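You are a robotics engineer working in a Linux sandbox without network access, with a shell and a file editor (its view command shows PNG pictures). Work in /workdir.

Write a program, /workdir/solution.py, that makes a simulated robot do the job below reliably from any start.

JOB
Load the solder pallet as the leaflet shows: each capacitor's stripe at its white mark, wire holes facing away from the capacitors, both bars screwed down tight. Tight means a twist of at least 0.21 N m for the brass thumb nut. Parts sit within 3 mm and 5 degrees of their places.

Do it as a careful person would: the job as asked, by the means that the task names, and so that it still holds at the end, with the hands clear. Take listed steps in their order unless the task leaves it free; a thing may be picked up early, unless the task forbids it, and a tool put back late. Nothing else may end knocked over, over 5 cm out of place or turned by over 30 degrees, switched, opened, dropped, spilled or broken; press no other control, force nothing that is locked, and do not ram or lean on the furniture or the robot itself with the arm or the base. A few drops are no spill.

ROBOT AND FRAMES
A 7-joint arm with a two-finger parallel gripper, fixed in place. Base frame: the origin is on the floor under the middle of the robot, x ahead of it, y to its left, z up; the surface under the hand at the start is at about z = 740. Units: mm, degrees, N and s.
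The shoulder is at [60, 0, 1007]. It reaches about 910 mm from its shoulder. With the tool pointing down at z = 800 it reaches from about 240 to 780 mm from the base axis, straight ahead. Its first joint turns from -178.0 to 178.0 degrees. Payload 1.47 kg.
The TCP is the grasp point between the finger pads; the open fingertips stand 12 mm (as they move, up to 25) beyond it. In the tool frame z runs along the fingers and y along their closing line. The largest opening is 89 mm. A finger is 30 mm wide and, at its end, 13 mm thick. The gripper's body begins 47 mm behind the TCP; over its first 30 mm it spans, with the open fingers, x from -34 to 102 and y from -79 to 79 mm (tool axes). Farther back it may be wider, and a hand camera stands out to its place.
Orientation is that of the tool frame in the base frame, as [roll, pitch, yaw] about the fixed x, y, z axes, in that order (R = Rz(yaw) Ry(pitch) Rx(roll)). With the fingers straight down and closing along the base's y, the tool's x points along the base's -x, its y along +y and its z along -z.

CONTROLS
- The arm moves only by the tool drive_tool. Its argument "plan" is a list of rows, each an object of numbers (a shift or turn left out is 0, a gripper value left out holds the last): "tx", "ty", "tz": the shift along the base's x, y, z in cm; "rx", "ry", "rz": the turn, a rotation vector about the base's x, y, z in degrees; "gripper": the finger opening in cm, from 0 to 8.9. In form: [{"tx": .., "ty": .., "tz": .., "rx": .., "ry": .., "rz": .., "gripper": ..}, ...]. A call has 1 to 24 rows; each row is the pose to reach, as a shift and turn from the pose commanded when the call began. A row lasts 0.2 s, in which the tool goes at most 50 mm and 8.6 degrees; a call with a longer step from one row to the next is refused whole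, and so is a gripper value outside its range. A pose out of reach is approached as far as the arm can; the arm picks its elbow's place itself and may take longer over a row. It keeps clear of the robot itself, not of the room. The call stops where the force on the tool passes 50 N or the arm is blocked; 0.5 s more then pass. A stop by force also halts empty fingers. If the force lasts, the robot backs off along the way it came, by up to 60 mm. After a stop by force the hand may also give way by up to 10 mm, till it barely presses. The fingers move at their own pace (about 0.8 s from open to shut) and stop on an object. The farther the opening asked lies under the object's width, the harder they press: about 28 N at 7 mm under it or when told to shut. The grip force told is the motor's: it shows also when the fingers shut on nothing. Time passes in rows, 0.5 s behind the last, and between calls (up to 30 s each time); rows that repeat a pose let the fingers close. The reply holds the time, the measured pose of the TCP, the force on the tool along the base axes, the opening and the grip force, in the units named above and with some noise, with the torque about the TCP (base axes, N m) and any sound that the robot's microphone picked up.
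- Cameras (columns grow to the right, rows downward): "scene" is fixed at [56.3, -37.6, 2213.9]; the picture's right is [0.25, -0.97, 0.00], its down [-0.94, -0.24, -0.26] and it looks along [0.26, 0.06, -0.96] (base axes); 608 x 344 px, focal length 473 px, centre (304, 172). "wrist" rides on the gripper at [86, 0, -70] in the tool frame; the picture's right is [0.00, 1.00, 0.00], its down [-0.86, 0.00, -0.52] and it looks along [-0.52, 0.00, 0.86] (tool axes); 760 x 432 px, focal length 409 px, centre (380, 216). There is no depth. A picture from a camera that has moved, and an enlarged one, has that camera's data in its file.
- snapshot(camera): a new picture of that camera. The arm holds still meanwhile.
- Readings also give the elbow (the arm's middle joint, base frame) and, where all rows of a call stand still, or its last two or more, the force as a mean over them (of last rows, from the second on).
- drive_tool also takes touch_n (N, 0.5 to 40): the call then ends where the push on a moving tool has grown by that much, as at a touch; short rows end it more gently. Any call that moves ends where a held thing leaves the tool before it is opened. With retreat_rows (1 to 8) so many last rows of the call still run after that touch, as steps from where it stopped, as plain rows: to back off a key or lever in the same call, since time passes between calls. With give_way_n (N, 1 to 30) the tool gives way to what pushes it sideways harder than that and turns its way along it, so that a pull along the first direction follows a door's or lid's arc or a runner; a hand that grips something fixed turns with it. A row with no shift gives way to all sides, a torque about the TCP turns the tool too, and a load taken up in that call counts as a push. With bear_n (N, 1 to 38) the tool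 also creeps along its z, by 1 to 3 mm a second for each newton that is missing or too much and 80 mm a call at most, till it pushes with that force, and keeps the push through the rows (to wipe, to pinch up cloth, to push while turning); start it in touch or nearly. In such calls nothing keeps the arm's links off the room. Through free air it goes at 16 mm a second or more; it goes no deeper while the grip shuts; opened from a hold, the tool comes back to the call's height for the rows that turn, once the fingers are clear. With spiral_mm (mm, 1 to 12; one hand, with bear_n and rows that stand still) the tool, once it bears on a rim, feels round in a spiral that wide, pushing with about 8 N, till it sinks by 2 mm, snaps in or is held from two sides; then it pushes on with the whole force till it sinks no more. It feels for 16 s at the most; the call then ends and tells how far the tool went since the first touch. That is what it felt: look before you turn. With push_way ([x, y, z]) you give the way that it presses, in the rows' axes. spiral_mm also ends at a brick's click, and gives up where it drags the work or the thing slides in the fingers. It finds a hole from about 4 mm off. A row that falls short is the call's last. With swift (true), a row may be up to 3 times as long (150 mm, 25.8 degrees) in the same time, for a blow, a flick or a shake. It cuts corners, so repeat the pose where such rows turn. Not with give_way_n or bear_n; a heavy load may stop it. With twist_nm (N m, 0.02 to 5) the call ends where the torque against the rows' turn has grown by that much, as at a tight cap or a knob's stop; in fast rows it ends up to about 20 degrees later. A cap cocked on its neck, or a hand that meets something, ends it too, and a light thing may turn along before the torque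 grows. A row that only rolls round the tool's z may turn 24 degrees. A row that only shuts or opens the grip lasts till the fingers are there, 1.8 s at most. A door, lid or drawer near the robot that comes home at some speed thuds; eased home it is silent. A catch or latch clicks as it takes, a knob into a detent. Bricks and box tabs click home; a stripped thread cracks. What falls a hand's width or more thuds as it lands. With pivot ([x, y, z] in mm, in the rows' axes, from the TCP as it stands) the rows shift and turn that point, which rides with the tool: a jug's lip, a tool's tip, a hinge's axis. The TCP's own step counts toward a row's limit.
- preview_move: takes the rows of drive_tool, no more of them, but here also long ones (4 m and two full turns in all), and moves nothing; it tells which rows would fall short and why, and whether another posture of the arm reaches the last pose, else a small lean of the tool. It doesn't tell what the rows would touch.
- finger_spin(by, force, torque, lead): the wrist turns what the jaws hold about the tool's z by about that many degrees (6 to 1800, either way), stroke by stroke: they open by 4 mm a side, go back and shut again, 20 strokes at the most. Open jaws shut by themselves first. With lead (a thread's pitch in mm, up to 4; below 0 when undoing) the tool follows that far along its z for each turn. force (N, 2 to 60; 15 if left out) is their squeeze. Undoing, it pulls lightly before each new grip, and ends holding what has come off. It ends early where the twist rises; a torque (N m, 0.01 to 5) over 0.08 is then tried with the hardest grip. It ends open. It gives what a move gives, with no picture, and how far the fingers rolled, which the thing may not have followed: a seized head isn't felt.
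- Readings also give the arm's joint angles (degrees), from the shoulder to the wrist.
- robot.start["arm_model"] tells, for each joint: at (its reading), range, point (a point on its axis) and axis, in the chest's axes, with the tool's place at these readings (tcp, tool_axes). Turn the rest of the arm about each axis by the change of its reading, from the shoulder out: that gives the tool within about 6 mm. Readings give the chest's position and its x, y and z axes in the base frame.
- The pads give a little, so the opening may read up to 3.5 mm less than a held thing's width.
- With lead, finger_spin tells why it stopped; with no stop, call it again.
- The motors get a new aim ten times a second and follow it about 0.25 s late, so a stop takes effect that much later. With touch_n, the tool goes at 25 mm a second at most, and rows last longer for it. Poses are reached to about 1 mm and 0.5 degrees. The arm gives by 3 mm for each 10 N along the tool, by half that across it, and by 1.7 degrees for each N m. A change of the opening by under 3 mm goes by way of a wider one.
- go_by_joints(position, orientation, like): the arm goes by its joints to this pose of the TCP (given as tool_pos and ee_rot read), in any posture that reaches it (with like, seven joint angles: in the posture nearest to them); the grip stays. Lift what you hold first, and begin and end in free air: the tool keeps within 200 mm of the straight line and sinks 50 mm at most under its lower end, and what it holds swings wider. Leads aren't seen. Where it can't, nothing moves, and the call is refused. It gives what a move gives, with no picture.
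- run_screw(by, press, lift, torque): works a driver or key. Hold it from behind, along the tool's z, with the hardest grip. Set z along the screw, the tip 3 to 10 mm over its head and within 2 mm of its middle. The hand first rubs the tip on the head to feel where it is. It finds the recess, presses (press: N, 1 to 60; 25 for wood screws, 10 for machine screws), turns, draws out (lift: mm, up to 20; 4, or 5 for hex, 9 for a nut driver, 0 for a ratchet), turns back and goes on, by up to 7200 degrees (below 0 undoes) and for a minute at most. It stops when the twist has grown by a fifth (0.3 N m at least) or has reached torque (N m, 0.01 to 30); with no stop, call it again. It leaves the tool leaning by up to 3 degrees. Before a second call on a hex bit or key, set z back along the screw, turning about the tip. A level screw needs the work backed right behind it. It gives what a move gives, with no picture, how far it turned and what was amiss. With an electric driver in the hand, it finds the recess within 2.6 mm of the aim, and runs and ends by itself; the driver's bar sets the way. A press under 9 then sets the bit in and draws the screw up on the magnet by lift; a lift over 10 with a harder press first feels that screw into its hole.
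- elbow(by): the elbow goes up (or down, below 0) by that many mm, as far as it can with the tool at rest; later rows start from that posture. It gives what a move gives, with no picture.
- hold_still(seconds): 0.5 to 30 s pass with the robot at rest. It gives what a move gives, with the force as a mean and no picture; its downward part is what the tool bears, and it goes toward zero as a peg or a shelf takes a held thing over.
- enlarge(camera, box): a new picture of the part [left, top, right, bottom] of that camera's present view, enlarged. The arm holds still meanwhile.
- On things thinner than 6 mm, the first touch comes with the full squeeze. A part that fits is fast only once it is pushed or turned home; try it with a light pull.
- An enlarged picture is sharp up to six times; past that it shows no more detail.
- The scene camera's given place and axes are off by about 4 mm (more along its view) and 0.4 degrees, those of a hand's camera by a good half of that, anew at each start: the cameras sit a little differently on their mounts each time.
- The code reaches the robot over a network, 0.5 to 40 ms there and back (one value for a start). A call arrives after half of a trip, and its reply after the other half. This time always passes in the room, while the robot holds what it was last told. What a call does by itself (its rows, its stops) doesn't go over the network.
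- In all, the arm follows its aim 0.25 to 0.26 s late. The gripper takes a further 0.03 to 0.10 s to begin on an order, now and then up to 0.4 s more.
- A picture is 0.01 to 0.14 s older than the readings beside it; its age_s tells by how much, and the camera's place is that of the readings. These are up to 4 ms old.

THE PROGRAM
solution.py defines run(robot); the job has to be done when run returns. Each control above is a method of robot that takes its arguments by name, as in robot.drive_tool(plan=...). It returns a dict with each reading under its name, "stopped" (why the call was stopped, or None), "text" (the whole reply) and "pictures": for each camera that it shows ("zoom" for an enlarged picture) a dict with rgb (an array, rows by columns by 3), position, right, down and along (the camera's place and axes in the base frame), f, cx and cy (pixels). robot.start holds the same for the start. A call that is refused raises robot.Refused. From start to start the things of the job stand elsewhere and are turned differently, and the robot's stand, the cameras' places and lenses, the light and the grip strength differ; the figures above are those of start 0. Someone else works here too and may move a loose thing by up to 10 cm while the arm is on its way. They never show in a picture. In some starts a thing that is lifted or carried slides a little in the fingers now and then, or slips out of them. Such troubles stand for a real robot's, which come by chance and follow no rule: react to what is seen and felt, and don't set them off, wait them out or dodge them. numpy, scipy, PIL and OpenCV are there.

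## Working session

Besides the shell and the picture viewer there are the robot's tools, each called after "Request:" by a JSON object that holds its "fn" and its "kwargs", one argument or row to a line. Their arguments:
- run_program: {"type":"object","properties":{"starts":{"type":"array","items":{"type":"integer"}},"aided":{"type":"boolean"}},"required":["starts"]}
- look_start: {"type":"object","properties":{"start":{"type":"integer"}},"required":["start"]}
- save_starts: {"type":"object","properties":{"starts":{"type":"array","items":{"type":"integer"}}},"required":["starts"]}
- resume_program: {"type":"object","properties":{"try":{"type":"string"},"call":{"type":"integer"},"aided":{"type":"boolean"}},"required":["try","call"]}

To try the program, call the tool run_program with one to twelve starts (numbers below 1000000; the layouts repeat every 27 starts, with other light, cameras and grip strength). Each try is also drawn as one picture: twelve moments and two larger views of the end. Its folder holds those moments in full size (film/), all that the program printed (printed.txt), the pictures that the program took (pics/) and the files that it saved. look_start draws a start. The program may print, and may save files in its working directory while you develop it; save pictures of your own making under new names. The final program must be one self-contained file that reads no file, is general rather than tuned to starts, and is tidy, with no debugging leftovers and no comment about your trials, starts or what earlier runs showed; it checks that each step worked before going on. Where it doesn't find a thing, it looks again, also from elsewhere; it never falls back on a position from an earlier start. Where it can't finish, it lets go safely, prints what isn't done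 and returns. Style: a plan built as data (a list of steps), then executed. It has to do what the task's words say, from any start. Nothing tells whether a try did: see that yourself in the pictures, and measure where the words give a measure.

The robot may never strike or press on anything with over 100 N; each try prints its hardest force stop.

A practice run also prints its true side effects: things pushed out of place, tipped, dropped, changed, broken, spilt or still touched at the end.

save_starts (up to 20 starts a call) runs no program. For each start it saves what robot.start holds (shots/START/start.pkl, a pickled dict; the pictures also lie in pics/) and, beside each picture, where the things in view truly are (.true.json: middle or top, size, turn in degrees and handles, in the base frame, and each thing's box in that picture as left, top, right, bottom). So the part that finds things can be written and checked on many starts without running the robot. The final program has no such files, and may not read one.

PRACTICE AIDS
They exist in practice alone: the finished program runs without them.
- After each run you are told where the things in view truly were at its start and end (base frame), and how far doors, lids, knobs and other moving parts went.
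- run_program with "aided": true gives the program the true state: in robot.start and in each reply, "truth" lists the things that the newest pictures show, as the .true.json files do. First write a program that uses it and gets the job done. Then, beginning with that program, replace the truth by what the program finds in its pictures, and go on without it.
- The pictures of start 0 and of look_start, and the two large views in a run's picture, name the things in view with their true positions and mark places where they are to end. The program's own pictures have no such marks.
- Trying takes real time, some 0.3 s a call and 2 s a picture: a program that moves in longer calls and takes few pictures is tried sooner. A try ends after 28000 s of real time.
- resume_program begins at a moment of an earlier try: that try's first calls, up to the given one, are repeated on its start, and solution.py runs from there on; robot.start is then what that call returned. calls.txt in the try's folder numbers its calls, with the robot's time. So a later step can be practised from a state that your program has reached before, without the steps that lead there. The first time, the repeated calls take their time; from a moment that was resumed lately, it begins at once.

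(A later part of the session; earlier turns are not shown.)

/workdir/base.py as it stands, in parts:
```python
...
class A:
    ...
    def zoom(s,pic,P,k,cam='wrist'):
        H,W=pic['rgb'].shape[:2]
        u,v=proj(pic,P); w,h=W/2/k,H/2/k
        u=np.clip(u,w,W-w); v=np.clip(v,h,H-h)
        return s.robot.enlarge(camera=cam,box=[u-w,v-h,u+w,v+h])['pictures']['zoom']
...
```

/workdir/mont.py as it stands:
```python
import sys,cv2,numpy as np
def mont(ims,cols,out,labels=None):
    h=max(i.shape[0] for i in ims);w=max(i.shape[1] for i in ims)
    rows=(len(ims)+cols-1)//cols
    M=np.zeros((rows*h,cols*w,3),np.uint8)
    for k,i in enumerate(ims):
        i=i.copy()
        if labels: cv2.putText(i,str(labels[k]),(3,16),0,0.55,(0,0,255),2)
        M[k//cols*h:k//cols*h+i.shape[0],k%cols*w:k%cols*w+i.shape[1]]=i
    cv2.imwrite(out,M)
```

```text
go [ 523.5  246.9 1055.4] err [ 2.3 -0.2  0.5] [-0.2 -0.   0.2] q [3.8, 1.0, 12.7, 107.4, 32.5, 66.0, -85.7] gap 88.7 F [0.9, -0.7, -0.4]
go [ 523.5  456.9 1055.4] err [-2.7 -0.3 -0. ] [ 0.   0.  -0.2] q [20.1, 19.6, 21.3, 87.7, 20.5, 55.2, -59.8] gap 88.7 F [-0.1, -0.6, 0.6]
go [439.1 108.6 900.3] err [ 0.4 -1.  -3.1] [0.07 0.21 0.3 ] q [3.7, -9.1, 11.9, 138.8, 2.6, 50.2, -121.5] gap 88.7 F [-0.5, 0.1, 0.7]
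go [508.  108.6 900.3] err [0.1 2.6 1.5] [-0.35 -0.07 -0.1 ] q [0.8, 3.0, 13.4, 124.8, -1.3, 52.3, -29.9] gap 88.7 F [-0.7, 0.1, 0.4]
go [508.   39.7 900.3] err [ 0.6 -0.2  0.1] [ 0.  -0.   0.1] q [-2.2, 1.0, 7.2, 127.3, -0.1, 51.7, 50.1] gap 88.7 F [-0.3, 0.3, 0.4]
go [439.1  39.7 900.3] err [-1.3  1.   0.8] [ 0.07 -0.07 -0.  ] q [-9.7, -12.6, 15.5, 141.4, 4.4, 50.8, 137.7] gap 88.7 F [-0.6, -0.1, 0.1]

start 6: the program ran to its end; ended at 28 s after 28 calls; force stops 0; side effects: none; picture: runs/009_start6/film.png
truly, at the start (base frame, mm): small circuit board middle [328.0, -293.0, 753.0], turned -85.0 degrees; small circuit board middle [330.0, -113.0, 753.0], turned -86.0 degrees; small circuit board middle [443.0, -278.0, 753.0], turned -101.0 degrees; small circuit board middle [443.0, -124.0, 753.0], turned -83.0 degrees; blue power relay middle [267.0, 462.0, 755.0], turned -34.0 degrees; blue power relay middle [616.0, 574.0, 755.0], turned 103.0 degrees; black power relay middle [337.0, 554.0, 755.0], turned -87.0 degrees; black power relay middle [673.0, 514.0, 755.0], turned 119.0 degrees; capacitor middle [574.0, 383.0, 767.0], turned -60.0 degrees; capacitor middle [481.0, 397.0, 767.0], turned -125.0 degrees; capacitor middle [420.0, 397.0, 767.0], turned -30.0 degrees; capacitor middle [325.0, 400.0, 767.0], turned -115.0 degrees; terminal block middle [261.0, 524.0, 750.0], turned -67.0 degrees; terminal block middle [532.0, 337.0, 762.0], turned 132.0 degrees; terminal block middle [664.0, 126.0, 750.0], turned -169.0 degrees; terminal block middle [687.0, 421.0, 750.0], turned -125.0 degrees
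truly, at the end (base frame, mm): small circuit board middle [330.0, -113.0, 753.0], turned -86.0 degrees; small circuit board middle [443.0, -278.0, 753.0], turned -101.0 degrees; small circuit board middle [443.0, -124.0, 753.0], turned -83.0 degrees; blue power relay middle [267.0, 462.0, 755.0], turned -34.0 degrees; blue power relay middle [616.0, 574.0, 755.0], turned 103.0 degrees; black power relay middle [337.0, 554.0, 755.0], turned -87.0 degrees; black power relay middle [673.0, 514.0, 755.0], turned 119.0 degrees; capacitor middle [574.0, 383.0, 767.0], turned -60.0 degrees; capacitor middle [481.0, 397.0, 767.0], turned -125.0 degrees; capacitor middle [420.0, 397.0, 767.0], turned -30.0 degrees; capacitor middle [325.0, 400.0, 767.0], turned -115.0 degrees; terminal block middle [261.0, 524.0, 750.0], turned -67.0 degrees; terminal block middle [532.0, 337.0, 762.0], turned 132.0 degrees; terminal block middle [664.0, 126.0, 750.0], turned -169.0 degrees; terminal block middle [687.0, 421.0, 750.0], turned -125.0 degrees; hold-down bar middle [709.0, -213.0, 746.0], turned 165.0 degrees
go [ 500.   -37.2 1065.4] err [-0.1  0.5  0.2] [-0.1  0.  -0.1] q [76.5, -34.7, -77.1, 107.4, -2.7, 80.2, -87.8] gap 88.9 F [0.0, -0.2, 0.4]
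go [ 821.6 -367.  1055.4] err [-53.4  54.2   0.7] [ 0.  -0.  29.7] q [157.4, -60.4, -155.0, 21.4, -44.5, 78.3, 47.1] gap 88.9 F [-0.1, -1.0, -0.1]
go [ 821.6 -157.  1055.4] err [-5.260e+01 -1.521e+02  1.000e-01] [-0.08 -0.11 29.25] q [157.5, -58.6, -157.6, 24.6, -42.3, 77.1, 48.4] gap 88.9 F [-0.5, -0.6, 0.3]
go [ 821.6   53.  1055.4] err [ -44.2 -290.4   -0.6] [-0.38 -0.17 23.45] q [165.5, -57.3, -163.4, 25.7, -41.0, 81.4, 59.4] gap 88.9 F [-0.5, 0.3, -0.1]
go [ 821.6  -21.5 1055.4] err [-16.6 -62.8   0.7] [  0.19  -0.08 -46.1 ] q [158.3, -65.8, -117.4, 16.1, -33.5, 85.5, -48.4] gap 88.9 F [-0.8, 0.0, -0.9]
go [ 821.6  188.5 1055.4] err [-1.640e+01 -2.484e+02 -1.000e-01] [  0.1   -0.32 -42.06] q [157.4, -64.7, -117.0, 20.6, -32.3, 84.4, -49.7] gap 88.9 F [-0.1, -0.2, 0.6]
go [ 821.6  398.5 1055.4] err [ -16.1 -396.1   -0.6] [  0.04  -0.2  -36.5 ] q [160.8, -63.3, -120.2, 23.7, -28.3, 83.3, -50.4] gap 88.9 F [0.3, -0.2, 0.3]
go [737.2  50.2 900.3] err [ 66.9 -46.4 152.1] [ 33.43   2.6  -78.36] q [161.1, -63.4, -120.4, 23.4, -28.3, 83.9, -51.3] gap 88.9 F [-0.4, 0.6, 0.6]
go [806.   50.2 900.3] err [ -2.8 -32.4 105.6] [ 16.08 -14.74   6.36] q [165.8, -64.5, -127.8, 23.8, -30.9, 84.5, -46.1] gap 88.9 F [-0.4, -0.7, -0.6]
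go [806.  -18.7 900.3] err [-2.4 16.2 49. ] [-4.11 -9.85 44.57] q [175.0, -69.6, -140.8, 16.0, -37.7, 87.4, 5.3] gap 88.9 F [-0.1, -0.2, 0.0]
go [737.2 -18.7 900.3] err [-0.4  0.7  0.8] [ 0.14 -0.14  0.3 ] q [148.0, -67.9, -104.3, 55.5, -63.9, 91.2, 155.8] gap 88.9 F [-0.6, -0.9, -0.1]

start 7: the program ran to its end; ended at 36 s after 27 calls; force stops 0; side effects: none; picture: runs/009_start7/film.png
truly, at the start (base frame, mm): small circuit board middle [319.0, -483.0, 753.0], turned 93.0 degrees; small circuit board middle [323.0, -330.0, 753.0], turned -112.0 degrees; small circuit board middle [435.0, -602.0, 753.0], turned 102.0 degrees; small circuit board middle [453.0, -354.0, 753.0], turned -104.0 degrees; blue power relay middle [267.0, 57.0, 755.0], turned -177.0 degrees; blue power relay middle [536.0, 376.0, 755.0], turned 50.0 degrees; black power relay middle [381.0, 347.0, 755.0], turned -81.0 degrees; black power relay middle [663.0, 223.0, 755.0], turned 157.0 degrees; capacitor middle [573.0, 129.0, 767.0], turned 141.0 degrees; capacitor middle [492.0, 211.0, 767.0], turned -125.0 degrees; capacitor middle [418.0, 193.0, 767.0], turned 104.0 degrees; capacitor middle [322.0, 283.0, 767.0], turned 168.0 degrees; terminal block middle [503.0, 271.0, 762.0], turned -68.0 degrees; terminal block middle [363.0, 207.0, 762.0], turned 107.0 degrees; terminal block middle [655.0, 14.0, 750.0], turned -179.0 degrees; terminal block middle [485.0, 130.0, 762.0], turned 99.0 degrees
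truly, at the end (base frame, mm): small circuit board middle [319.0, -483.0, 753.0], turned 93.0 degrees; small circuit board middle [323.0, -330.0, 753.0], turned -112.0 degrees; small circuit board middle [435.0, -602.0, 753.0], turned 102.0 degrees; small circuit board middle [453.0, -354.0, 753.0], turned -104.0 degrees; blue power relay middle [267.0, 57.0, 755.0], turned -177.0 degrees; blue power relay middle [536.0, 376.0, 755.0], turned 50.0 degrees; black power relay middle [381.0, 347.0, 755.0], turned -81.0 degrees; black power relay middle [663.0, 223.0, 755.0], turned 157.0 degrees; capacitor middle [573.0, 129.0, 767.0], turned 141.0 degrees; capacitor middle [492.0, 211.0, 767.0], turned -125.0 degrees; capacitor middle [418.0, 193.0, 767.0], turned 104.0 degrees; capacitor middle [322.0, 283.0, 767.0], turned 168.0 degrees; terminal block middle [503.0, 271.0, 762.0], turned -68.0 degrees; terminal block middle [363.0, 207.0, 762.0], turned 107.0 degrees; terminal block middle [655.0, 14.0, 750.0], turned -179.0 degrees; terminal block middle [485.0, 130.0, 762.0], turned 99.0 degrees
go [ 500.    37.2 1065.4] err [-0.2  0.6  0.6] [-0.1   0.17 -0.2 ] q [-37.4, -2.6, 56.7, 105.5, -27.2, 87.5, 113.2] gap 88.9 F [-0.2, 0.4, 0.2]
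go [ 474.6 -461.8 1055.4] err [ 2.2 -0.5 -0.8] [-0.1  -0.17  0.2 ] q [-63.8, 13.5, 25.7, 95.7, -36.1, 55.8, 66.5] gap 88.9 F [0.3, -0.1, -0.7]
go [ 474.6 -251.8 1055.4] err [-2.7 -2.2  1.3] [ 0.1  -0.17  0.1 ] q [-53.5, -10.5, 31.2, 118.8, -26.9, 60.4, 79.3] gap 88.9 F [-0.4, 0.0, 0.7]
go [ 474.6  -41.8 1055.4] err [0.1 2.5 0.3] [-0.    0.17 -0.  ] q [-46.2, -17.7, 50.3, 118.3, -18.2, 75.5, 97.4] gap 88.9 F [1.1, 0.9, -0.5]
go [ 474.6 -116.3 1055.4] err [ 0.5  0.3 -1.4] [ 0.1 -0.  -0.2] q [32.7, 2.4, -64.6, 103.6, 28.3, 93.0, -124.9] gap 88.9 F [0.2, 0.2, -0.6]
go [ 474.6   93.7 1055.4] err [ 2.8 -0.   0.4] [-0.1   0.26  0.06] q [41.2, -15.3, -39.6, 119.6, 22.5, 72.4, -94.2] gap 88.9 F [-0.4, -0.1, 0.7]
go [ 474.6  303.7 1055.4] err [-3.3 -1.1 -1. ] [-0.2  -0.09  0.15] q [50.2, -5.8, -23.3, 115.7, 29.9, 58.4, -76.8] gap 88.9 F [-0.3, -0.2, 0.3]
go [390.1 -44.6 900.3] err [-2.2  0.  -0.9] [0.14 0.14 0.  ] q [32.3, -27.9, -39.0, 149.6, -20.9, 54.9, -125.8] gap 88.9 F [-0.5, 0.3, -0.3]
go [459.  -44.6 900.3] err [1.7 0.6 1.2] [-0.07 -0.07  0.2 ] q [23.1, -8.9, -28.8, 136.8, -5.6, 51.0, -47.1] gap 88.9 F [-0.1, -0.4, -0.1]
go [ 459.  -113.4  900.3] err [1.  0.  0.1] [ 0.07  0.21 -0.2 ] q [11.2, -5.7, -26.7, 134.2, -3.3, 51.2, 31.9] gap 88.9 F [0.2, 0.7, -0.4]
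go [ 390.1 -113.4  900.3] err [-0.5 -0.1 -0.6] [ 0.14  0.28 -0.1 ] q [0.3, -19.2, -18.9, 147.0, -7.7, 51.8, 122.3] gap 88.9 F [0.2, -0.1, 0.8]

start 15: the program ran to its end; ended at 40 s after 28 calls; force stops 0; side effects: none; picture: runs/009_start15/film.png
truly, at the start (base frame, mm): small circuit board middle [410.0, -271.0, 753.0], turned 93.0 degrees; small circuit board middle [411.0, -117.0, 753.0], turned -89.0 degrees; small circuit board middle [551.0, -270.0, 753.0], turned -94.0 degrees; small circuit board middle [538.0, -115.0, 753.0], turned -92.0 degrees; blue power relay middle [395.0, 553.0, 755.0], turned -60.0 degrees; blue power relay middle [706.0, 234.0, 755.0], turned -164.0 degrees; black power relay middle [784.0, 395.0, 755.0], turned -85.0 degrees; black power relay middle [742.0, 330.0, 755.0], turned -129.0 degrees; capacitor middle [629.0, 403.0, 767.0], turned -110.0 degrees; capacitor middle [597.0, 349.0, 767.0], turned -49.0 degrees; capacitor middle [455.0, 414.0, 767.0], turned -136.0 degrees; capacitor middle [411.0, 371.0, 767.0], turned 66.0 degrees; terminal block middle [474.0, 582.0, 750.0], turned 171.0 degrees; terminal block middle [554.0, 326.0, 762.0], turned -115.0 degrees; terminal block middle [422.0, 283.0, 747.0], turned 179.0 degrees; terminal block middle [590.0, 567.0, 750.0], turned 142.0 degrees
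truly, at the end (base frame, mm): small circuit board middle [410.0, -271.0, 753.0], turned 93.0 degrees; small circuit board middle [411.0, -117.0, 753.0], turned -89.0 degrees; small circuit board middle [551.0, -270.0, 753.0], turned -94.0 degrees; small circuit board middle [538.0, -115.0, 753.0], turned -92.0 degrees; blue power relay middle [395.0, 553.0, 755.0], turned -60.0 degrees; blue power relay middle [706.0, 234.0, 755.0], turned -164.0 degrees; black power relay middle [784.0, 395.0, 755.0], turned -85.0 degrees; black power relay middle [742.0, 330.0, 755.0], turned -129.0 degrees; capacitor middle [629.0, 403.0, 767.0], turned -110.0 degrees; capacitor middle [597.0, 349.0, 767.0], turned -49.0 degrees; capacitor middle [455.0, 414.0, 767.0], turned -136.0 degrees; capacitor middle [411.0, 371.0, 767.0], turned 66.0 degrees; terminal block middle [474.0, 582.0, 750.0], turned 171.0 degrees; terminal block middle [554.0, 326.0, 762.0], turned -115.0 degrees; terminal block middle [422.0, 283.0, 747.0], turned 179.0 degrees; terminal block middle [590.0, 567.0, 750.0], turned 142.0 degrees
go [ 500.   -37.2 1065.4] err [ 0.6 -1.2  0.3] [ 0.1  -0.09  0.25] q [37.5, -2.3, -56.9, 105.4, 27.5, 87.5, -113.6] gap 88.9 F [0.3, 1.0, 0.6]
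go [ 575.6 -262.  1055.4] err [-0.9  1.5 -0.6] [ 0.2  -0.17  0.1 ] q [-8.1, 10.8, -9.1, 95.9, -30.4, 66.7, 83.7] gap 88.9 F [-0.4, 0.1, 0.5]
go [ 575.6  -52.  1055.4] err [ 0.3 -1.8  0.1] [ 0.2 -0.  -0.2] q [6.8, 8.5, 0.7, 96.2, -31.2, 81.3, 104.2] gap 88.9 F [-0.2, 0.3, 0.0]
go [ 575.6  158.  1055.4] err [ 0.5  2.1 -0.7] [-0.3   0.26 -0.06] q [23.6, 24.8, 8.6, 72.6, -30.2, 99.9, 121.2] gap 88.9 F [-0.8, -0.4, -0.6]
go [ 575.6   83.5 1055.4] err [-0.7 -0.6  0.8] [-0.1  -0.09  0.15] q [22.8, 8.7, -29.5, 97.2, 35.7, 81.2, -104.2] gap 88.9 F [0.5, 0.4, -1.1]
go [ 575.6  293.5 1055.4] err [ 1.5 -0.6 -0.2] [-0.1   0.34 -0.09] q [34.5, 14.0, -17.5, 92.0, 36.6, 68.7, -84.0] gap 88.9 F [-0.3, 0.6, -0.3]
go [ 575.6  503.5 1055.4] err [-3.1 -1.5  1.6] [ 0.3  -0.09 -0.05] q [45.0, 35.8, -12.8, 61.8, 35.7, 66.9, -63.8] gap 88.9 F [0.9, -0.2, -0.6]
go [491.2 155.2 900.3] err [ 1.5  4.5 -1.5] [-0.    0.14  0.  ] q [39.6, 3.4, -19.6, 125.0, 1.5, 52.0, -115.9] gap 88.9 F [0.2, -0.5, -0.6]
go [560.1 155.2 900.3] err [ 0.6 -2.5  0.4] [-0.21  0.21  0.1 ] q [44.7, 16.1, -30.1, 110.3, 9.5, 56.2, -34.8] gap 88.9 F [0.0, 0.2, 0.3]
go [560.1  86.4 900.3] err [-0.9  0.3 -0.1] [-0.21 -0.21  0.  ] q [52.0, 15.1, -44.9, 114.7, 12.6, 54.9, 45.9] gap 88.9 F [-0.3, -0.1, -0.2]
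go [491.2  86.4 900.3] err [ 1.  -0.3  0.3] [ 0.14 -0.    0.  ] q [68.3, -1.5, -56.8, 129.5, -1.4, 51.3, 147.4] gap 88.9 F [-0.8, -0.3, -0.6]

start 17: the program ran to its end; ended at 40 s after 28 calls; force stops 0; side effects: none; picture: runs/009_start17/film.png
truly, at the start (base frame, mm): small circuit board middle [287.0, -417.0, 753.0], turned -91.0 degrees; small circuit board middle [399.0, -428.0, 753.0], turned -79.0 degrees; small circuit board middle [382.0, -265.0, 753.0], turned -81.0 degrees; blue power relay middle [461.0, 407.0, 755.0], turned -103.0 degrees; blue power relay middle [502.0, 328.0, 767.0], turned 107.0 degrees; black power relay middle [531.0, 404.0, 755.0], turned 165.0 degrees; black power relay middle [626.0, 281.0, 755.0], turned 163.0 degrees; capacitor middle [604.0, 216.0, 755.0], turned 18.0 degrees; capacitor middle [438.0, 278.0, 767.0], turned 76.0 degrees; capacitor middle [379.0, 280.0, 767.0], turned 12.0 degrees; capacitor middle [321.0, 261.0, 767.0], turned -100.0 degrees; terminal block middle [620.0, 78.0, 750.0], turned -152.0 degrees; terminal block middle [351.0, 421.0, 750.0], turned -108.0 degrees; terminal block middle [215.0, 45.0, 750.0], turned -95.0 degrees; terminal block middle [228.0, 378.0, 750.0], turned -180.0 degrees; hold-down bar middle [682.0, -301.0, 746.0], turned -85.0 degrees
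truly, at the end (base frame, mm): small circuit board middle [287.0, -417.0, 753.0], turned -91.0 degrees; small circuit board middle [265.0, -269.0, 753.0], turned -100.0 degrees; small circuit board middle [399.0, -428.0, 753.0], turned -79.0 degrees; small circuit board middle [382.0, -265.0, 753.0], turned -81.0 degrees; blue power relay middle [461.0, 407.0, 755.0], turned -103.0 degrees; blue power relay middle [502.0, 328.0, 767.0], turned 107.0 degrees; black power relay middle [531.0, 404.0, 755.0], turned 165.0 degrees; black power relay middle [626.0, 281.0, 755.0], turned 163.0 degrees; capacitor middle [604.0, 216.0, 755.0], turned 18.0 degrees; capacitor middle [438.0, 278.0, 767.0], turned 76.0 degrees; capacitor middle [379.0, 280.0, 767.0], turned 12.0 degrees; capacitor middle [321.0, 261.0, 767.0], turned -100.0 degrees; terminal block middle [620.0, 78.0, 750.0], turned -152.0 degrees; terminal block middle [351.0, 421.0, 750.0], turned -108.0 degrees; terminal block middle [215.0, 45.0, 750.0], turned -95.0 degrees; terminal block middle [228.0, 378.0, 750.0], turned -180.0 degrees
go [ 500.   -37.2 1065.4] err [ 0.9 -1.1  1.5] [0.  0.  0.1] q [59.9, -7.3, -76.3, 105.8, 22.9, 85.4, -109.6] gap 88.6 F [-0.2, -0.1, -0.6]
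go [ 425.5 -415.4 1055.4] err [-0.7  0.5 -2.2] [ 0.1  -0.26 -0.14] q [-28.7, -1.3, -12.4, 112.8, -30.3, 50.8, 64.8] gap 88.6 F [-0.1, -0.4, -0.3]
go [ 425.5 -205.4 1055.4] err [ 1.5 -0.2 -1.7] [-0.1   0.17 -0.1 ] q [-18.5, -19.5, 3.5, 128.4, -32.0, 66.0, 86.9] gap 88.6 F [-0.7, 0.2, 0.6]
go [ 425.5    4.6 1055.4] err [0.8 0.1 2.6] [-0.1   0.17 -0.1 ] q [-8.3, -18.8, 23.8, 123.1, -22.9, 83.0, 108.4] gap 88.6 F [-0.4, 0.1, -0.5]
go [ 425.5  -69.9 1055.4] err [-2.5  0.7 -1.1] [0.1  0.09 0.15] q [66.7, -59.1, -64.0, 118.5, -20.4, 87.0, -75.4] gap 88.6 F [0.3, -1.0, 0.4]
go [ 425.5  140.1 1055.4] err [2.1 1.9 1.5] [0.1  0.09 0.15] q [79.1, -48.3, -56.0, 130.0, -12.3, 65.3, -57.9] gap 88.6 F [0.1, -0.9, -0.5]
go [ 425.5  350.1 1055.4] err [-3.4 -0.9 -0.5] [-0.4  -0.09 -0.05] q [107.6, -24.9, -63.7, 121.7, 0.3, 48.2, -48.4] gap 88.6 F [-0.6, -0.2, -0.1]
go [341.1   1.8 900.3] err [ 0.4 -1.  -1.7] [-0.  0. -0.] q [61.9, -60.0, -55.6, 155.0, -47.5, 75.7, -94.2] gap 88.6 F [-0.2, -0.8, -0.4]
go [409.9   1.8 900.3] err [ 0.8 -0.3  0.8] [ 0.21  0.07 -0.2 ] q [58.5, -31.8, -55.4, 145.2, -30.5, 58.2, -20.0] gap 88.6 F [-0.1, -0.4, 0.1]
go [409.9 -67.1 900.3] err [ 0.9 -0.2  1.1] [-0.07  0.21  0.1 ] q [35.7, -23.4, -44.9, 144.7, -20.4, 54.3, 50.5] gap 88.6 F [-0.9, -0.3, 0.6]
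go [341.1 -67.1 900.3] err [-0.6 -0.2 -0.7] [-0.21  0.07  0.2 ] q [11.4, -34.9, -24.5, 157.2, -16.8, 56.4, 135.2] gap 88.6 F [0.7, 0.6, 0.5]

start 22: the program ran to its end; ended at 40 s after 28 calls; force stops 0; side effects: none; picture: runs/009_start22/film.png
truly, at the start (base frame, mm): small circuit board middle [481.0, -559.0, 753.0], turned -8.0 degrees; small circuit board middle [432.0, -291.0, 753.0], turned -98.0 degrees; small circuit board middle [544.0, -418.0, 753.0], turned -93.0 degrees; small circuit board middle [542.0, -270.0, 753.0], turned -87.0 degrees; blue power relay middle [751.0, 329.0, 755.0], turned 150.0 degrees; blue power relay middle [370.0, 377.0, 755.0], turned 3.0 degrees; black power relay middle [472.0, 408.0, 755.0], turned -21.0 degrees; black power relay middle [697.0, 123.0, 755.0], turned -36.0 degrees; capacitor middle [610.0, 258.0, 767.0], turned 153.0 degrees; capacitor middle [579.0, 137.0, 755.0], turned -121.0 degrees; capacitor middle [531.0, 261.0, 767.0], turned -30.0 degrees; capacitor middle [507.0, 200.0, 767.0], turned -142.0 degrees; terminal block middle [695.0, 317.0, 762.0], turned 62.0 degrees; terminal block middle [734.0, 190.0, 750.0], turned 95.0 degrees; terminal block middle [723.0, 51.0, 750.0], turned 80.0 degrees; terminal block middle [449.0, 279.0, 762.0], turned 88.0 degrees
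truly, at the end (base frame, mm): small circuit board middle [481.0, -559.0, 753.0], turned -8.0 degrees; small circuit board middle [432.0, -291.0, 753.0], turned -98.0 degrees; small circuit board middle [544.0, -418.0, 753.0], turned -93.0 degrees; small circuit board middle [542.0, -270.0, 753.0], turned -87.0 degrees; blue power relay middle [751.0, 329.0, 755.0], turned 150.0 degrees; blue power relay middle [370.0, 377.0, 755.0], turned 3.0 degrees; black power relay middle [697.0, 123.0, 755.0], turned -36.0 degrees; capacitor middle [610.0, 258.0, 767.0], turned 153.0 degrees; capacitor middle [579.0, 137.0, 755.0], turned -121.0 degrees; capacitor middle [531.0, 261.0, 767.0], turned -30.0 degrees; capacitor middle [507.0, 200.0, 767.0], turned -142.0 degrees; terminal block middle [695.0, 317.0, 762.0], turned 62.0 degrees; terminal block middle [734.0, 190.0, 750.0], turned 95.0 degrees; terminal block middle [723.0, 51.0, 750.0], turned 80.0 degrees; terminal block middle [449.0, 279.0, 762.0], turned 88.0 degrees; hold-down bar middle [701.0, -478.0, 746.0], turned 12.0 degrees
go [ 500.   -37.2 1065.4] err [ 0.8 -0.6 -0.4] [-0.2 -0.   0.1] q [8.2, -1.6, -28.1, 105.6, 28.2, 87.6, -114.1] gap 88.9 F [0.6, 0.4, -1.3]
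go [ 575.9 -412.4 1055.4] err [-1.8  0.7  0.1] [-0.3  -0.26  0.06] q [-14.0, 23.9, -21.8, 81.4, -20.1, 59.8, 65.0] gap 88.9 F [0.4, 0.1, 0.5]
go [ 575.9 -202.4 1055.4] err [-0.5 -0.5 -0.2] [ 0.1   0.17 -0.2 ] q [5.1, 9.1, -16.3, 97.7, -30.0, 70.2, 88.8] gap 88.9 F [0.2, 0.4, 0.9]
go [ 575.9    7.6 1055.4] err [-0.3  1.8  1. ] [-0.    0.09  0.05] q [19.5, 11.1, -5.6, 92.4, -29.2, 85.5, 108.6] gap 88.9 F [-0.1, 0.5, 0.3]
go [ 575.9  -66.8 1055.4] err [ 0.5 -1.1 -0.6] [ 0.2  -0.17 -0.  ] q [23.7, 24.2, -58.1, 85.1, 46.4, 100.1, -124.4] gap 88.9 F [-0.4, 0.1, -0.8]
go [ 575.9  143.2 1055.4] err [ 1.1  0.9 -0.2] [-0.1   0.09 -0.05] q [53.2, 13.3, -56.7, 97.1, 42.8, 80.8, -102.1] gap 88.9 F [0.3, 0.6, 0.5]
go [ 575.9  353.2 1055.4] err [ 0.1 -0.8 -1.3] [-0.1   0.09 -0.05] q [63.2, 24.4, -49.2, 85.8, 50.3, 73.5, -85.0] gap 88.9 F [0.3, -1.4, 0.5]
go [491.5   4.8 900.3] err [ 0.1 -0.   0.9] [-0.21  0.21 -0.  ] q [66.4, -5.4, -64.9, 130.9, -6.5, 51.9, -129.3] gap 88.9 F [0.4, -0.8, 0.1]
go [560.3   4.8 900.3] err [0.4 0.1 0.3] [-0.07 -0.07  0.3 ] q [60.1, 21.3, -64.8, 115.4, 22.9, 57.2, -61.2] gap 88.9 F [-0.3, -0.3, 0.3]
go [560.3 -64.  900.3] err [-1.5  0.   0.6] [ 0.    0.14 -0.1 ] q [60.7, 36.7, -79.3, 113.0, 40.1, 65.6, 9.8] gap 88.9 F [-0.2, 0.0, 0.2]
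go [491.5 -64.  900.3] err [ 1.6 -0.6  0.3] [ 0.14 -0.    0.  ] q [75.2, 52.4, -98.6, 125.5, 54.3, 75.2, 86.5] gap 88.9 F [-0.6, -0.4, 0.4]

start 24: the program ran to its end; ended at 39 s after 28 calls; force stops 0; side effects: none; picture: runs/009_start24/film.png
truly, at the start (base frame, mm): small circuit board middle [451.0, -446.0, 753.0], turned 34.0 degrees; small circuit board middle [384.0, -170.0, 753.0], turned -81.0 degrees; small circuit board middle [807.0, -260.0, 753.0], turned 125.0 degrees; small circuit board middle [493.0, -192.0, 753.0], turned -85.0 degrees; blue power relay middle [500.0, 520.0, 755.0], turned 8.0 degrees; blue power relay middle [438.0, 496.0, 755.0], turned -2.0 degrees; black power relay middle [695.0, 489.0, 755.0], turned 104.0 degrees; black power relay middle [417.0, 284.0, 767.0], turned 122.0 degrees; capacitor middle [565.0, 454.0, 767.0], turned 13.0 degrees; capacitor middle [540.0, 355.0, 767.0], turned -126.0 degrees; capacitor middle [479.0, 356.0, 767.0], turned -31.0 degrees; capacitor middle [372.0, 375.0, 767.0], turned -37.0 degrees; terminal block middle [338.0, 262.0, 750.0], turned 42.0 degrees; terminal block middle [531.0, 294.0, 762.0], turned -58.0 degrees; terminal block middle [325.0, 469.0, 750.0], turned 69.0 degrees; terminal block middle [705.0, 89.0, 750.0], turned -10.0 degrees
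truly, at the end (base frame, mm): small circuit board middle [451.0, -446.0, 753.0], turned 34.0 degrees; small circuit board middle [384.0, -170.0, 753.0], turned -81.0 degrees; small circuit board middle [807.0, -260.0, 753.0], turned 125.0 degrees; small circuit board middle [493.0, -192.0, 753.0], turned -85.0 degrees; blue power relay middle [500.0, 520.0, 755.0], turned 8.0 degrees; blue power relay middle [438.0, 496.0, 755.0], turned -2.0 degrees; black power relay middle [417.0, 284.0, 767.0], turned 122.0 degrees; capacitor middle [565.0, 454.0, 767.0], turned 13.0 degrees; capacitor middle [479.0, 356.0, 767.0], turned -31.0 degrees; capacitor middle [372.0, 375.0, 767.0], turned -37.0 degrees; terminal block middle [338.0, 262.0, 750.0], turned 42.0 degrees; terminal block middle [531.0, 294.0, 762.0], turned -58.0 degrees; terminal block middle [325.0, 469.0, 750.0], turned 69.0 degrees; terminal block middle [705.0, 89.0, 750.0], turned -10.0 degrees; hold-down bar middle [638.0, -247.0, 746.0], turned -4.0 degrees; hold-down bar middle [579.0, -256.0, 746.0], turned -1.0 degrees
go [ 500.   -37.2 1065.4] err [0.6 1.7 0.6] [ 0.   -0.09  0.05] q [26.5, -2.3, -45.7, 105.8, 27.8, 87.2, -113.3] gap 88.6 F [-0.2, -0.3, 1.2]
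go [ 533.4 -309.4 1055.4] err [-1.2 -1.5 -0.7] [ 0.1  -0.09  0.05] q [-21.6, 6.1, -1.9, 102.3, -32.1, 62.2, 79.4] gap 88.6 F [-0.2, 0.2, -0.1]
go [ 533.4  -99.4 1055.4] err [-1.9  0.6 -0.5] [ 0.1  -0.09  0.05] q [-7.7, -1.1, 9.9, 108.3, -31.9, 76.3, 100.8] gap 88.6 F [0.0, -0.2, -0.4]
go [ 533.4  110.6 1055.4] err [-0.9 -1.3 -2.1] [-0.2   0.17 -0.1 ] q [7.8, 11.4, 21.6, 92.1, -31.0, 94.1, 122.1] gap 88.6 F [-0.2, -0.3, 1.1]
go [ 533.4   36.1 1055.4] err [2.6 1.1 2.6] [ 0.3   0.09 -0.05] q [41.7, 2.3, -53.0, 104.2, 32.9, 82.8, -108.0] gap 88.6 F [-0.6, 0.8, -0.6]
go [ 533.4  246.1 1055.4] err [0.8 1.6 2.6] [-0.2  0.  -0.1] q [52.2, 3.1, -37.0, 105.2, 34.6, 67.4, -86.8] gap 88.6 F [0.4, -0.2, 0.2]
go [ 533.4  456.1 1055.4] err [ 0.2 -1.6 -3.5] [-0.2 -0.   0.1] q [60.9, 23.7, -31.7, 83.3, 42.8, 64.0, -72.1] gap 88.6 F [-1.4, -0.2, -0.4]
go [449.  107.7 900.3] err [-0.9 -0.8  1. ] [ 0.35  0.07 -0.  ] q [59.0, -10.7, -42.7, 136.8, -8.9, 51.3, -112.7] gap 88.6 F [0.1, -0.2, -0.7]
go [517.8 107.7 900.3] err [0.9 0.3 0.1] [-0.07  0.35 -0.  ] q [52.6, 6.5, -40.2, 122.4, 5.3, 53.1, -35.7] gap 88.6 F [0.3, -0.2, -1.5]
go [517.8  38.9 900.3] err [-1.1 -0.4  0.8] [ 0.07 -0.07  0.  ] q [50.2, 3.4, -45.9, 125.6, 3.1, 52.0, 47.5] gap 88.6 F [-0.5, 0.0, -0.3]
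go [449.   38.9 900.3] err [ 0.3 -0.1 -1.3] [ 0.07 -0.07  0.1 ] q [45.3, -12.6, -38.7, 139.3, -10.1, 51.0, 148.5] gap 88.6 F [-0.3, -0.4, -0.4]

start 37: the program ran to its end; ended at 42 s after 28 calls; force stops 0; side effects: none; picture: runs/009_start37/film.png
truly, at the start (base frame, mm): small circuit board middle [334.0, -287.0, 753.0], turned -89.0 degrees; small circuit board middle [312.0, -117.0, 753.0], turned -88.0 degrees; small circuit board middle [474.0, -288.0, 753.0], turned -80.0 degrees; small circuit board middle [440.0, -125.0, 753.0], turned -103.0 degrees; blue power relay middle [290.0, 551.0, 755.0], turned -98.0 degrees; blue power relay middle [644.0, 304.0, 755.0], turned 84.0 degrees; black power relay middle [418.0, 559.0, 755.0], turned 23.0 degrees; black power relay middle [540.0, 563.0, 755.0], turned -107.0 degrees; capacitor middle [553.0, 411.0, 767.0], turned -70.0 degrees; capacitor middle [492.0, 411.0, 767.0], turned -125.0 degrees; capacitor middle [407.0, 421.0, 767.0], turned 91.0 degrees; capacitor middle [322.0, 424.0, 767.0], turned 122.0 degrees; terminal block middle [281.0, 334.0, 750.0], turned 106.0 degrees; terminal block middle [653.0, 380.0, 750.0], turned 177.0 degrees; terminal block middle [649.0, 136.0, 750.0], turned -143.0 degrees; terminal block middle [275.0, 251.0, 750.0], turned -105.0 degrees
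truly, at the end (base frame, mm): small circuit board middle [334.0, -287.0, 753.0], turned -89.0 degrees; small circuit board middle [312.0, -117.0, 753.0], turned -88.0 degrees; small circuit board middle [474.0, -288.0, 753.0], turned -80.0 degrees; small circuit board middle [440.0, -125.0, 753.0], turned -103.0 degrees; blue power relay middle [290.0, 551.0, 755.0], turned -98.0 degrees; blue power relay middle [644.0, 304.0, 755.0], turned 84.0 degrees; black power relay middle [418.0, 559.0, 755.0], turned 23.0 degrees; black power relay middle [540.0, 563.0, 755.0], turned -107.0 degrees; capacitor middle [553.0, 411.0, 767.0], turned -70.0 degrees; capacitor middle [492.0, 411.0, 767.0], turned -125.0 degrees; capacitor middle [407.0, 421.0, 767.0], turned 91.0 degrees; capacitor middle [322.0, 424.0, 767.0], turned 122.0 degrees; terminal block middle [281.0, 334.0, 750.0], turned 106.0 degrees; terminal block middle [653.0, 380.0, 750.0], turned 177.0 degrees; terminal block middle [649.0, 136.0, 750.0], turned -143.0 degrees; terminal block middle [275.0, 251.0, 750.0], turned -105.0 degrees
go [ 500.    37.2 1065.4] err [-0.1  0.4  0.1] [-0.3  -0.09 -0.05] q [6.0, -1.5, 14.3, 105.7, -29.0, 88.0, 114.6] gap 88.7 F [0.1, -0.7, 0.0]
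go [ 477.9 -544.4 1055.4] err [ 0.8 -0.8 -1.5] [0.2  0.09 0.05] q [-32.4, 25.7, -19.0, 79.9, -15.2, 53.0, 48.7] gap 88.7 F [0.3, 0.1, 0.0]
go [ 477.9 -334.4 1055.4] err [-0.5  0.8 -1. ] [ 0.2   0.17 -0.  ] q [-13.7, -1.5, -15.0, 111.5, -32.5, 58.4, 75.8] gap 88.7 F [0.2, 0.7, -0.4]
go [ 477.9 -124.4 1055.4] err [ 0.3  0.1 -0.4] [-0.1  -0.26  0.06] q [-2.4, -11.7, 1.2, 119.8, -32.5, 73.6, 98.7] gap 88.7 F [0.3, -0.2, 0.2]
go [ 477.9 -198.8 1055.4] err [-0.5  0.2  3.1] [-0.2   0.09 -0.05] q [80.0, -52.0, -83.0, 90.6, -20.6, 97.2, -91.7] gap 88.7 F [-0.5, -0.3, 0.1]
go [ 477.9   11.2 1055.4] err [ 0.4 -0.8 -2. ] [ 0.1  -0.26 -0.06] q [77.1, -47.5, -68.5, 116.9, -13.5, 75.9, -73.9] gap 88.7 F [0.0, 0.1, 0.6]
go [ 477.9  221.2 1055.4] err [-0.4  1.1  0.1] [ 0.   -0.17  0.1 ] q [96.8, -34.3, -67.2, 120.3, -5.2, 57.8, -59.0] gap 88.7 F [0.6, 0.4, 0.5]
go [ 393.5 -127.2  900.3] err [0.2 0.6 0.6] [-0.07  0.35 -0.2 ] q [58.8, -55.3, -68.7, 140.9, -52.3, 75.6, -113.4] gap 88.7 F [0.5, 0.2, -0.5]
go [ 462.4 -127.2  900.3] err [ 0.  -2.2  1. ] [-0.21 -0.07  0.3 ] q [67.4, -28.4, -79.7, 131.3, -33.3, 58.9, -37.4] gap 88.7 F [-0.9, 0.3, -1.2]
go [ 462.4 -196.   900.3] err [1.1 0.3 0.7] [ 0.35 -0.07 -0.3 ] q [69.9, -7.1, -94.6, 127.5, -8.6, 52.3, 25.9] gap 88.7 F [-0.8, -0.2, -0.1]
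go [ 393.5 -196.   900.3] err [-0.6  0.5 -1.3] [-0.14  0.14  0.3 ] q [23.6, -17.5, -52.3, 139.7, -17.7, 52.6, 118.3] gap 88.7 F [-0.3, -0.1, -0.1]

start 40: the program ran to its end; ended at 37 s after 27 calls; force stops 0; side effects: none; picture: runs/009_start40/film.png
truly, at the start (base frame, mm): small circuit board middle [371.0, -490.0, 753.0], turned 79.0 degrees; small circuit board middle [382.0, -335.0, 753.0], turned -77.0 degrees; small circuit board middle [508.0, -510.0, 753.0], turned -87.0 degrees; small circuit board middle [501.0, -316.0, 753.0], turned -90.0 degrees; blue power relay middle [389.0, 373.0, 755.0], turned 43.0 degrees; blue power relay middle [705.0, 75.0, 755.0], turned -41.0 degrees; black power relay middle [451.0, 284.0, 767.0], turned -180.0 degrees; black power relay middle [510.0, 353.0, 755.0], turned -93.0 degrees; capacitor middle [583.0, 281.0, 767.0], turned -105.0 degrees; capacitor middle [560.0, 209.0, 767.0], turned 12.0 degrees; capacitor middle [510.0, 198.0, 767.0], turned 155.0 degrees; capacitor middle [420.0, 142.0, 767.0], turned -92.0 degrees; terminal block middle [309.0, 206.0, 750.0], turned -85.0 degrees; terminal block middle [686.0, 300.0, 750.0], turned 13.0 degrees; terminal block middle [613.0, 350.0, 750.0], turned -51.0 degrees; terminal block middle [488.0, 153.0, 762.0], turned -72.0 degrees
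truly, at the end (base frame, mm): small circuit board middle [371.0, -490.0, 753.0], turned 79.0 degrees; small circuit board middle [382.0, -335.0, 753.0], turned -77.0 degrees; small circuit board middle [508.0, -510.0, 753.0], turned -87.0 degrees; small circuit board middle [501.0, -316.0, 753.0], turned -90.0 degrees; blue power relay middle [389.0, 373.0, 755.0], turned 43.0 degrees; blue power relay middle [705.0, 75.0, 755.0], turned -41.0 degrees; black power relay middle [451.0, 284.0, 767.0], turned -180.0 degrees; black power relay middle [510.0, 353.0, 755.0], turned -93.0 degrees; capacitor middle [583.0, 281.0, 767.0], turned -105.0 degrees; capacitor middle [560.0, 209.0, 767.0], turned 12.0 degrees; capacitor middle [510.0, 198.0, 767.0], turned 155.0 degrees; capacitor middle [420.0, 142.0, 767.0], turned -92.0 degrees; terminal block middle [309.0, 206.0, 750.0], turned -85.0 degrees; terminal block middle [686.0, 300.0, 750.0], turned 13.0 degrees; terminal block middle [613.0, 350.0, 750.0], turned -51.0 degrees; terminal block middle [488.0, 153.0, 762.0], turned -72.0 degrees
go [ 500.    37.2 1065.4] err [-2.6 -1.8 -0.1] [ 0.1 -0.   0. ] q [-41.7, -4.7, 59.6, 106.8, -25.5, 86.0, 111.6] gap 88.6 F [0.4, 0.1, -0.1]
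go [ 524.  -463.9 1055.4] err [4.1 3.8 0.6] [-0.2  0.  -0. ] q [-60.3, 22.8, 29.8, 83.6, -41.8, 63.2, 70.9] gap 88.6 F [0.3, 0.2, 0.0]
go [ 524.  -253.9 1055.4] err [-2.5  0.8 -1.8] [ 0.1 -0.  -0.1] q [-51.7, 0.7, 34.6, 108.3, -33.3, 65.3, 85.7] gap 88.6 F [-0.6, 0.1, -0.6]
go [ 524.   -43.9 1055.4] err [ 1.4 -2.8 -0.4] [ 0.1 -0.  -0.1] q [-37.2, -1.5, 45.7, 107.7, -30.1, 80.0, 105.6] gap 88.6 F [0.4, 0.2, 0.5]
go [ 524.  -118.4 1055.4] err [-0.4 -0.1  0.9] [0.1 0.  0.1] q [3.2, 11.7, -35.7, 92.4, 32.8, 95.9, -124.8] gap 88.6 F [0.7, 0.3, 0.0]
go [ 524.    91.6 1055.4] err [-0.5  0.3  1.6] [0.1 0.  0.1] q [18.5, -2.7, -21.3, 109.6, 31.2, 76.8, -101.2] gap 88.6 F [0.1, 0.3, 0.4]
go [ 524.   301.6 1055.4] err [0.9 1.8 0.6] [0. 0. 0.] q [29.8, 4.2, -7.2, 104.2, 33.1, 62.8, -80.5] gap 88.6 F [-0.2, -0.6, 0.5]
go [439.6 -46.8 900.3] err [-4.7 -1.8 -1.1] [-0.   0.   0.2] q [17.0, -13.4, -23.9, 141.8, -7.0, 50.8, -137.0] gap 88.6 F [-0.4, 0.1, 0.0]
go [508.4 -46.8 900.3] err [ 4.1  0.7 -0.4] [ 0.07  0.07 -0.3 ] q [13.2, 2.0, -19.2, 126.4, 1.0, 51.8, -51.2] gap 88.6 F [-0.4, -0.1, -0.1]
go [ 508.4 -115.6  900.3] err [ 1.5 -0.5 -0.3] [0.21 0.07 0.3 ] q [9.4, 4.1, -24.3, 124.2, 2.3, 52.3, 28.4] gap 88.6 F [0.1, -0.2, -0.3]
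go [ 439.6 -115.6  900.3] err [-1.5 -0.4  1.2] [ 0.14  0.14 -0.3 ] q [4.5, -9.7, -21.2, 138.1, -4.4, 51.2, 121.7] gap 88.6 F [-0.2, 0.6, 1.0]

start 48: the program ran to its end; ended at 39 s after 28 calls; force stops 0; side effects: none; picture: runs/009_start48/film.png
truly, at the start (base frame, mm): small circuit board middle [385.0, -417.0, 753.0], turned -85.0 degrees; small circuit board middle [363.0, -272.0, 753.0], turned 3.0 degrees; small circuit board middle [498.0, -415.0, 753.0], turned -89.0 degrees; small circuit board middle [497.0, -259.0, 753.0], turned -88.0 degrees; blue power relay middle [414.0, 257.0, 767.0], turned -159.0 degrees; blue power relay middle [745.0, 228.0, 755.0], turned -3.0 degrees; black power relay middle [461.0, 429.0, 755.0], turned -42.0 degrees; black power relay middle [616.0, 184.0, 767.0], turned 71.0 degrees; capacitor middle [639.0, 133.0, 755.0], turned -34.0 degrees; capacitor middle [568.0, 267.0, 767.0], turned -18.0 degrees; capacitor middle [470.0, 272.0, 767.0], turned 143.0 degrees; capacitor middle [436.0, 199.0, 767.0], turned 114.0 degrees; terminal block middle [327.0, 409.0, 750.0], turned 150.0 degrees; terminal block middle [328.0, 292.0, 750.0], turned -174.0 degrees; terminal block middle [566.0, 325.0, 762.0], turned 176.0 degrees; terminal block middle [655.0, 264.0, 762.0], turned 31.0 degrees
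truly, at the end (base frame, mm): small circuit board middle [385.0, -417.0, 753.0], turned -85.0 degrees; small circuit board middle [363.0, -272.0, 753.0], turned 3.0 degrees; small circuit board middle [498.0, -415.0, 753.0], turned -89.0 degrees; small circuit board middle [497.0, -259.0, 753.0], turned -88.0 degrees; blue power relay middle [414.0, 257.0, 767.0], turned -159.0 degrees; blue power relay middle [745.0, 228.0, 755.0], turned -3.0 degrees; black power relay middle [616.0, 184.0, 767.0], turned 71.0 degrees; capacitor middle [639.0, 133.0, 755.0], turned -34.0 degrees; capacitor middle [436.0, 199.0, 767.0], turned 114.0 degrees; terminal block middle [327.0, 409.0, 750.0], turned 150.0 degrees; terminal block middle [328.0, 292.0, 750.0], turned -174.0 degrees; hold-down bar middle [696.0, -271.0, 746.0], turned 16.0 degrees; hold-down bar middle [582.0, -339.0, 746.0], turned 6.0 degrees; brass thumb nut middle [680.0, -62.0, 749.0], turned 156.0 degrees; brass thumb nut middle [696.0, -11.0, 749.0], turned -104.0 degrees; solder pallet middle [477.0, -30.0, 774.0], turned -90.0 degrees
go [ 500.   -37.2 1065.4] err [-0.3 -0.1 -0.2] [ 0.    0.09 -0.05] q [32.3, -2.5, -51.6, 105.8, 27.4, 87.2, -113.2] gap 88.7 F [0.0, 0.2, 0.0]
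go [ 528.5 -414.8 1055.4] err [0.8 0.5 0.1] [-0.    0.09  0.05] q [-11.0, 16.4, -26.4, 92.1, -21.6, 56.2, 64.0] gap 88.7 F [0.1, 0.5, -0.8]
go [ 528.5 -204.8 1055.4] err [-0.1 -2.3 -0.3] [-0.    0.09  0.05] q [5.8, -0.4, -17.1, 108.6, -33.1, 68.6, 90.1] gap 88.7 F [0.4, -0.4, 0.0]
go [ 528.5    5.2 1055.4] err [-0.5  1.7  2.1] [-0.    0.09  0.05] q [18.3, 1.8, -2.7, 103.4, -29.9, 84.8, 111.0] gap 88.7 F [0.2, 0.8, 0.4]
go [ 528.5  -69.3 1055.4] err [ 0.7  0.1 -1.8] [0.1  0.17 0.  ] q [88.5, -47.0, -82.8, 99.0, -15.6, 84.2, -81.8] gap 88.7 F [-0.3, 0.3, -0.6]
go [ 528.5  140.7 1055.4] err [-0.1 -1.6 -0.5] [ 0.2   0.17 -0.1 ] q [100.1, -39.0, -77.6, 111.0, -9.7, 66.0, -65.4] gap 88.7 F [-0.2, -1.3, 0.0]
go [ 528.5  350.7 1055.4] err [-0.5  1.4  0.6] [-0.1  -0.17 -0.1 ] q [140.9, -30.8, -97.6, 100.8, -7.5, 54.4, -50.2] gap 88.7 F [-0.5, 0.2, 0.3]
go [444.1   2.4 900.3] err [0.5 1.  1. ] [ 0.07 -0.21  0.1 ] q [79.7, -42.2, -71.7, 137.5, -44.3, 65.9, -99.8] gap 88.7 F [0.3, 0.6, 0.9]
go [513.    2.4 900.3] err [-0.2 -1.  -1. ] [0.21 0.35 0.1 ] q [98.7, -15.8, -95.3, 125.9, -19.2, 54.6, -30.4] gap 88.7 F [0.0, -0.3, -0.2]
go [513.  -66.5 900.3] err [-0.1  1.  -0.1] [ 0.  -0.  -0.1] q [103.5, -6.5, -110.5, 125.7, -7.7, 52.2, 42.7] gap 88.7 F [-0.3, 0.5, 0.9]
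go [444.1 -66.5 900.3] err [-0.2 -0.9  0.7] [ 0.14 -0.    0.  ] q [102.2, 24.3, -115.3, 138.3, 26.9, 55.8, 103.8] gap 88.7 F [-0.2, -0.3, -0.4]
```

```bash
cd /workdir
python3 -c "
from mont import *
import glob
fs=sorted(glob.glob('runs/009_start0/pics/*zoom.png'))[4:];print(fs)
mont([cv2.imread(f)[::-1,::-1] for f in fs],2,'view/a.png',[f[-12:-9] for f in fs])
"
```

```text
['runs/009_start0/pics/036_zoom.png', 'runs/009_start0/pics/039_zoom.png', 'runs/009_start0/pics/044_zoom.png', 'runs/009_start0/pics/048_zoom.png', 'runs/009_start0/pics/049_zoom.png', 'runs/009_start0/pics/052_zoom.png', 'runs/009_start0/pics/057_zoom.png']
```

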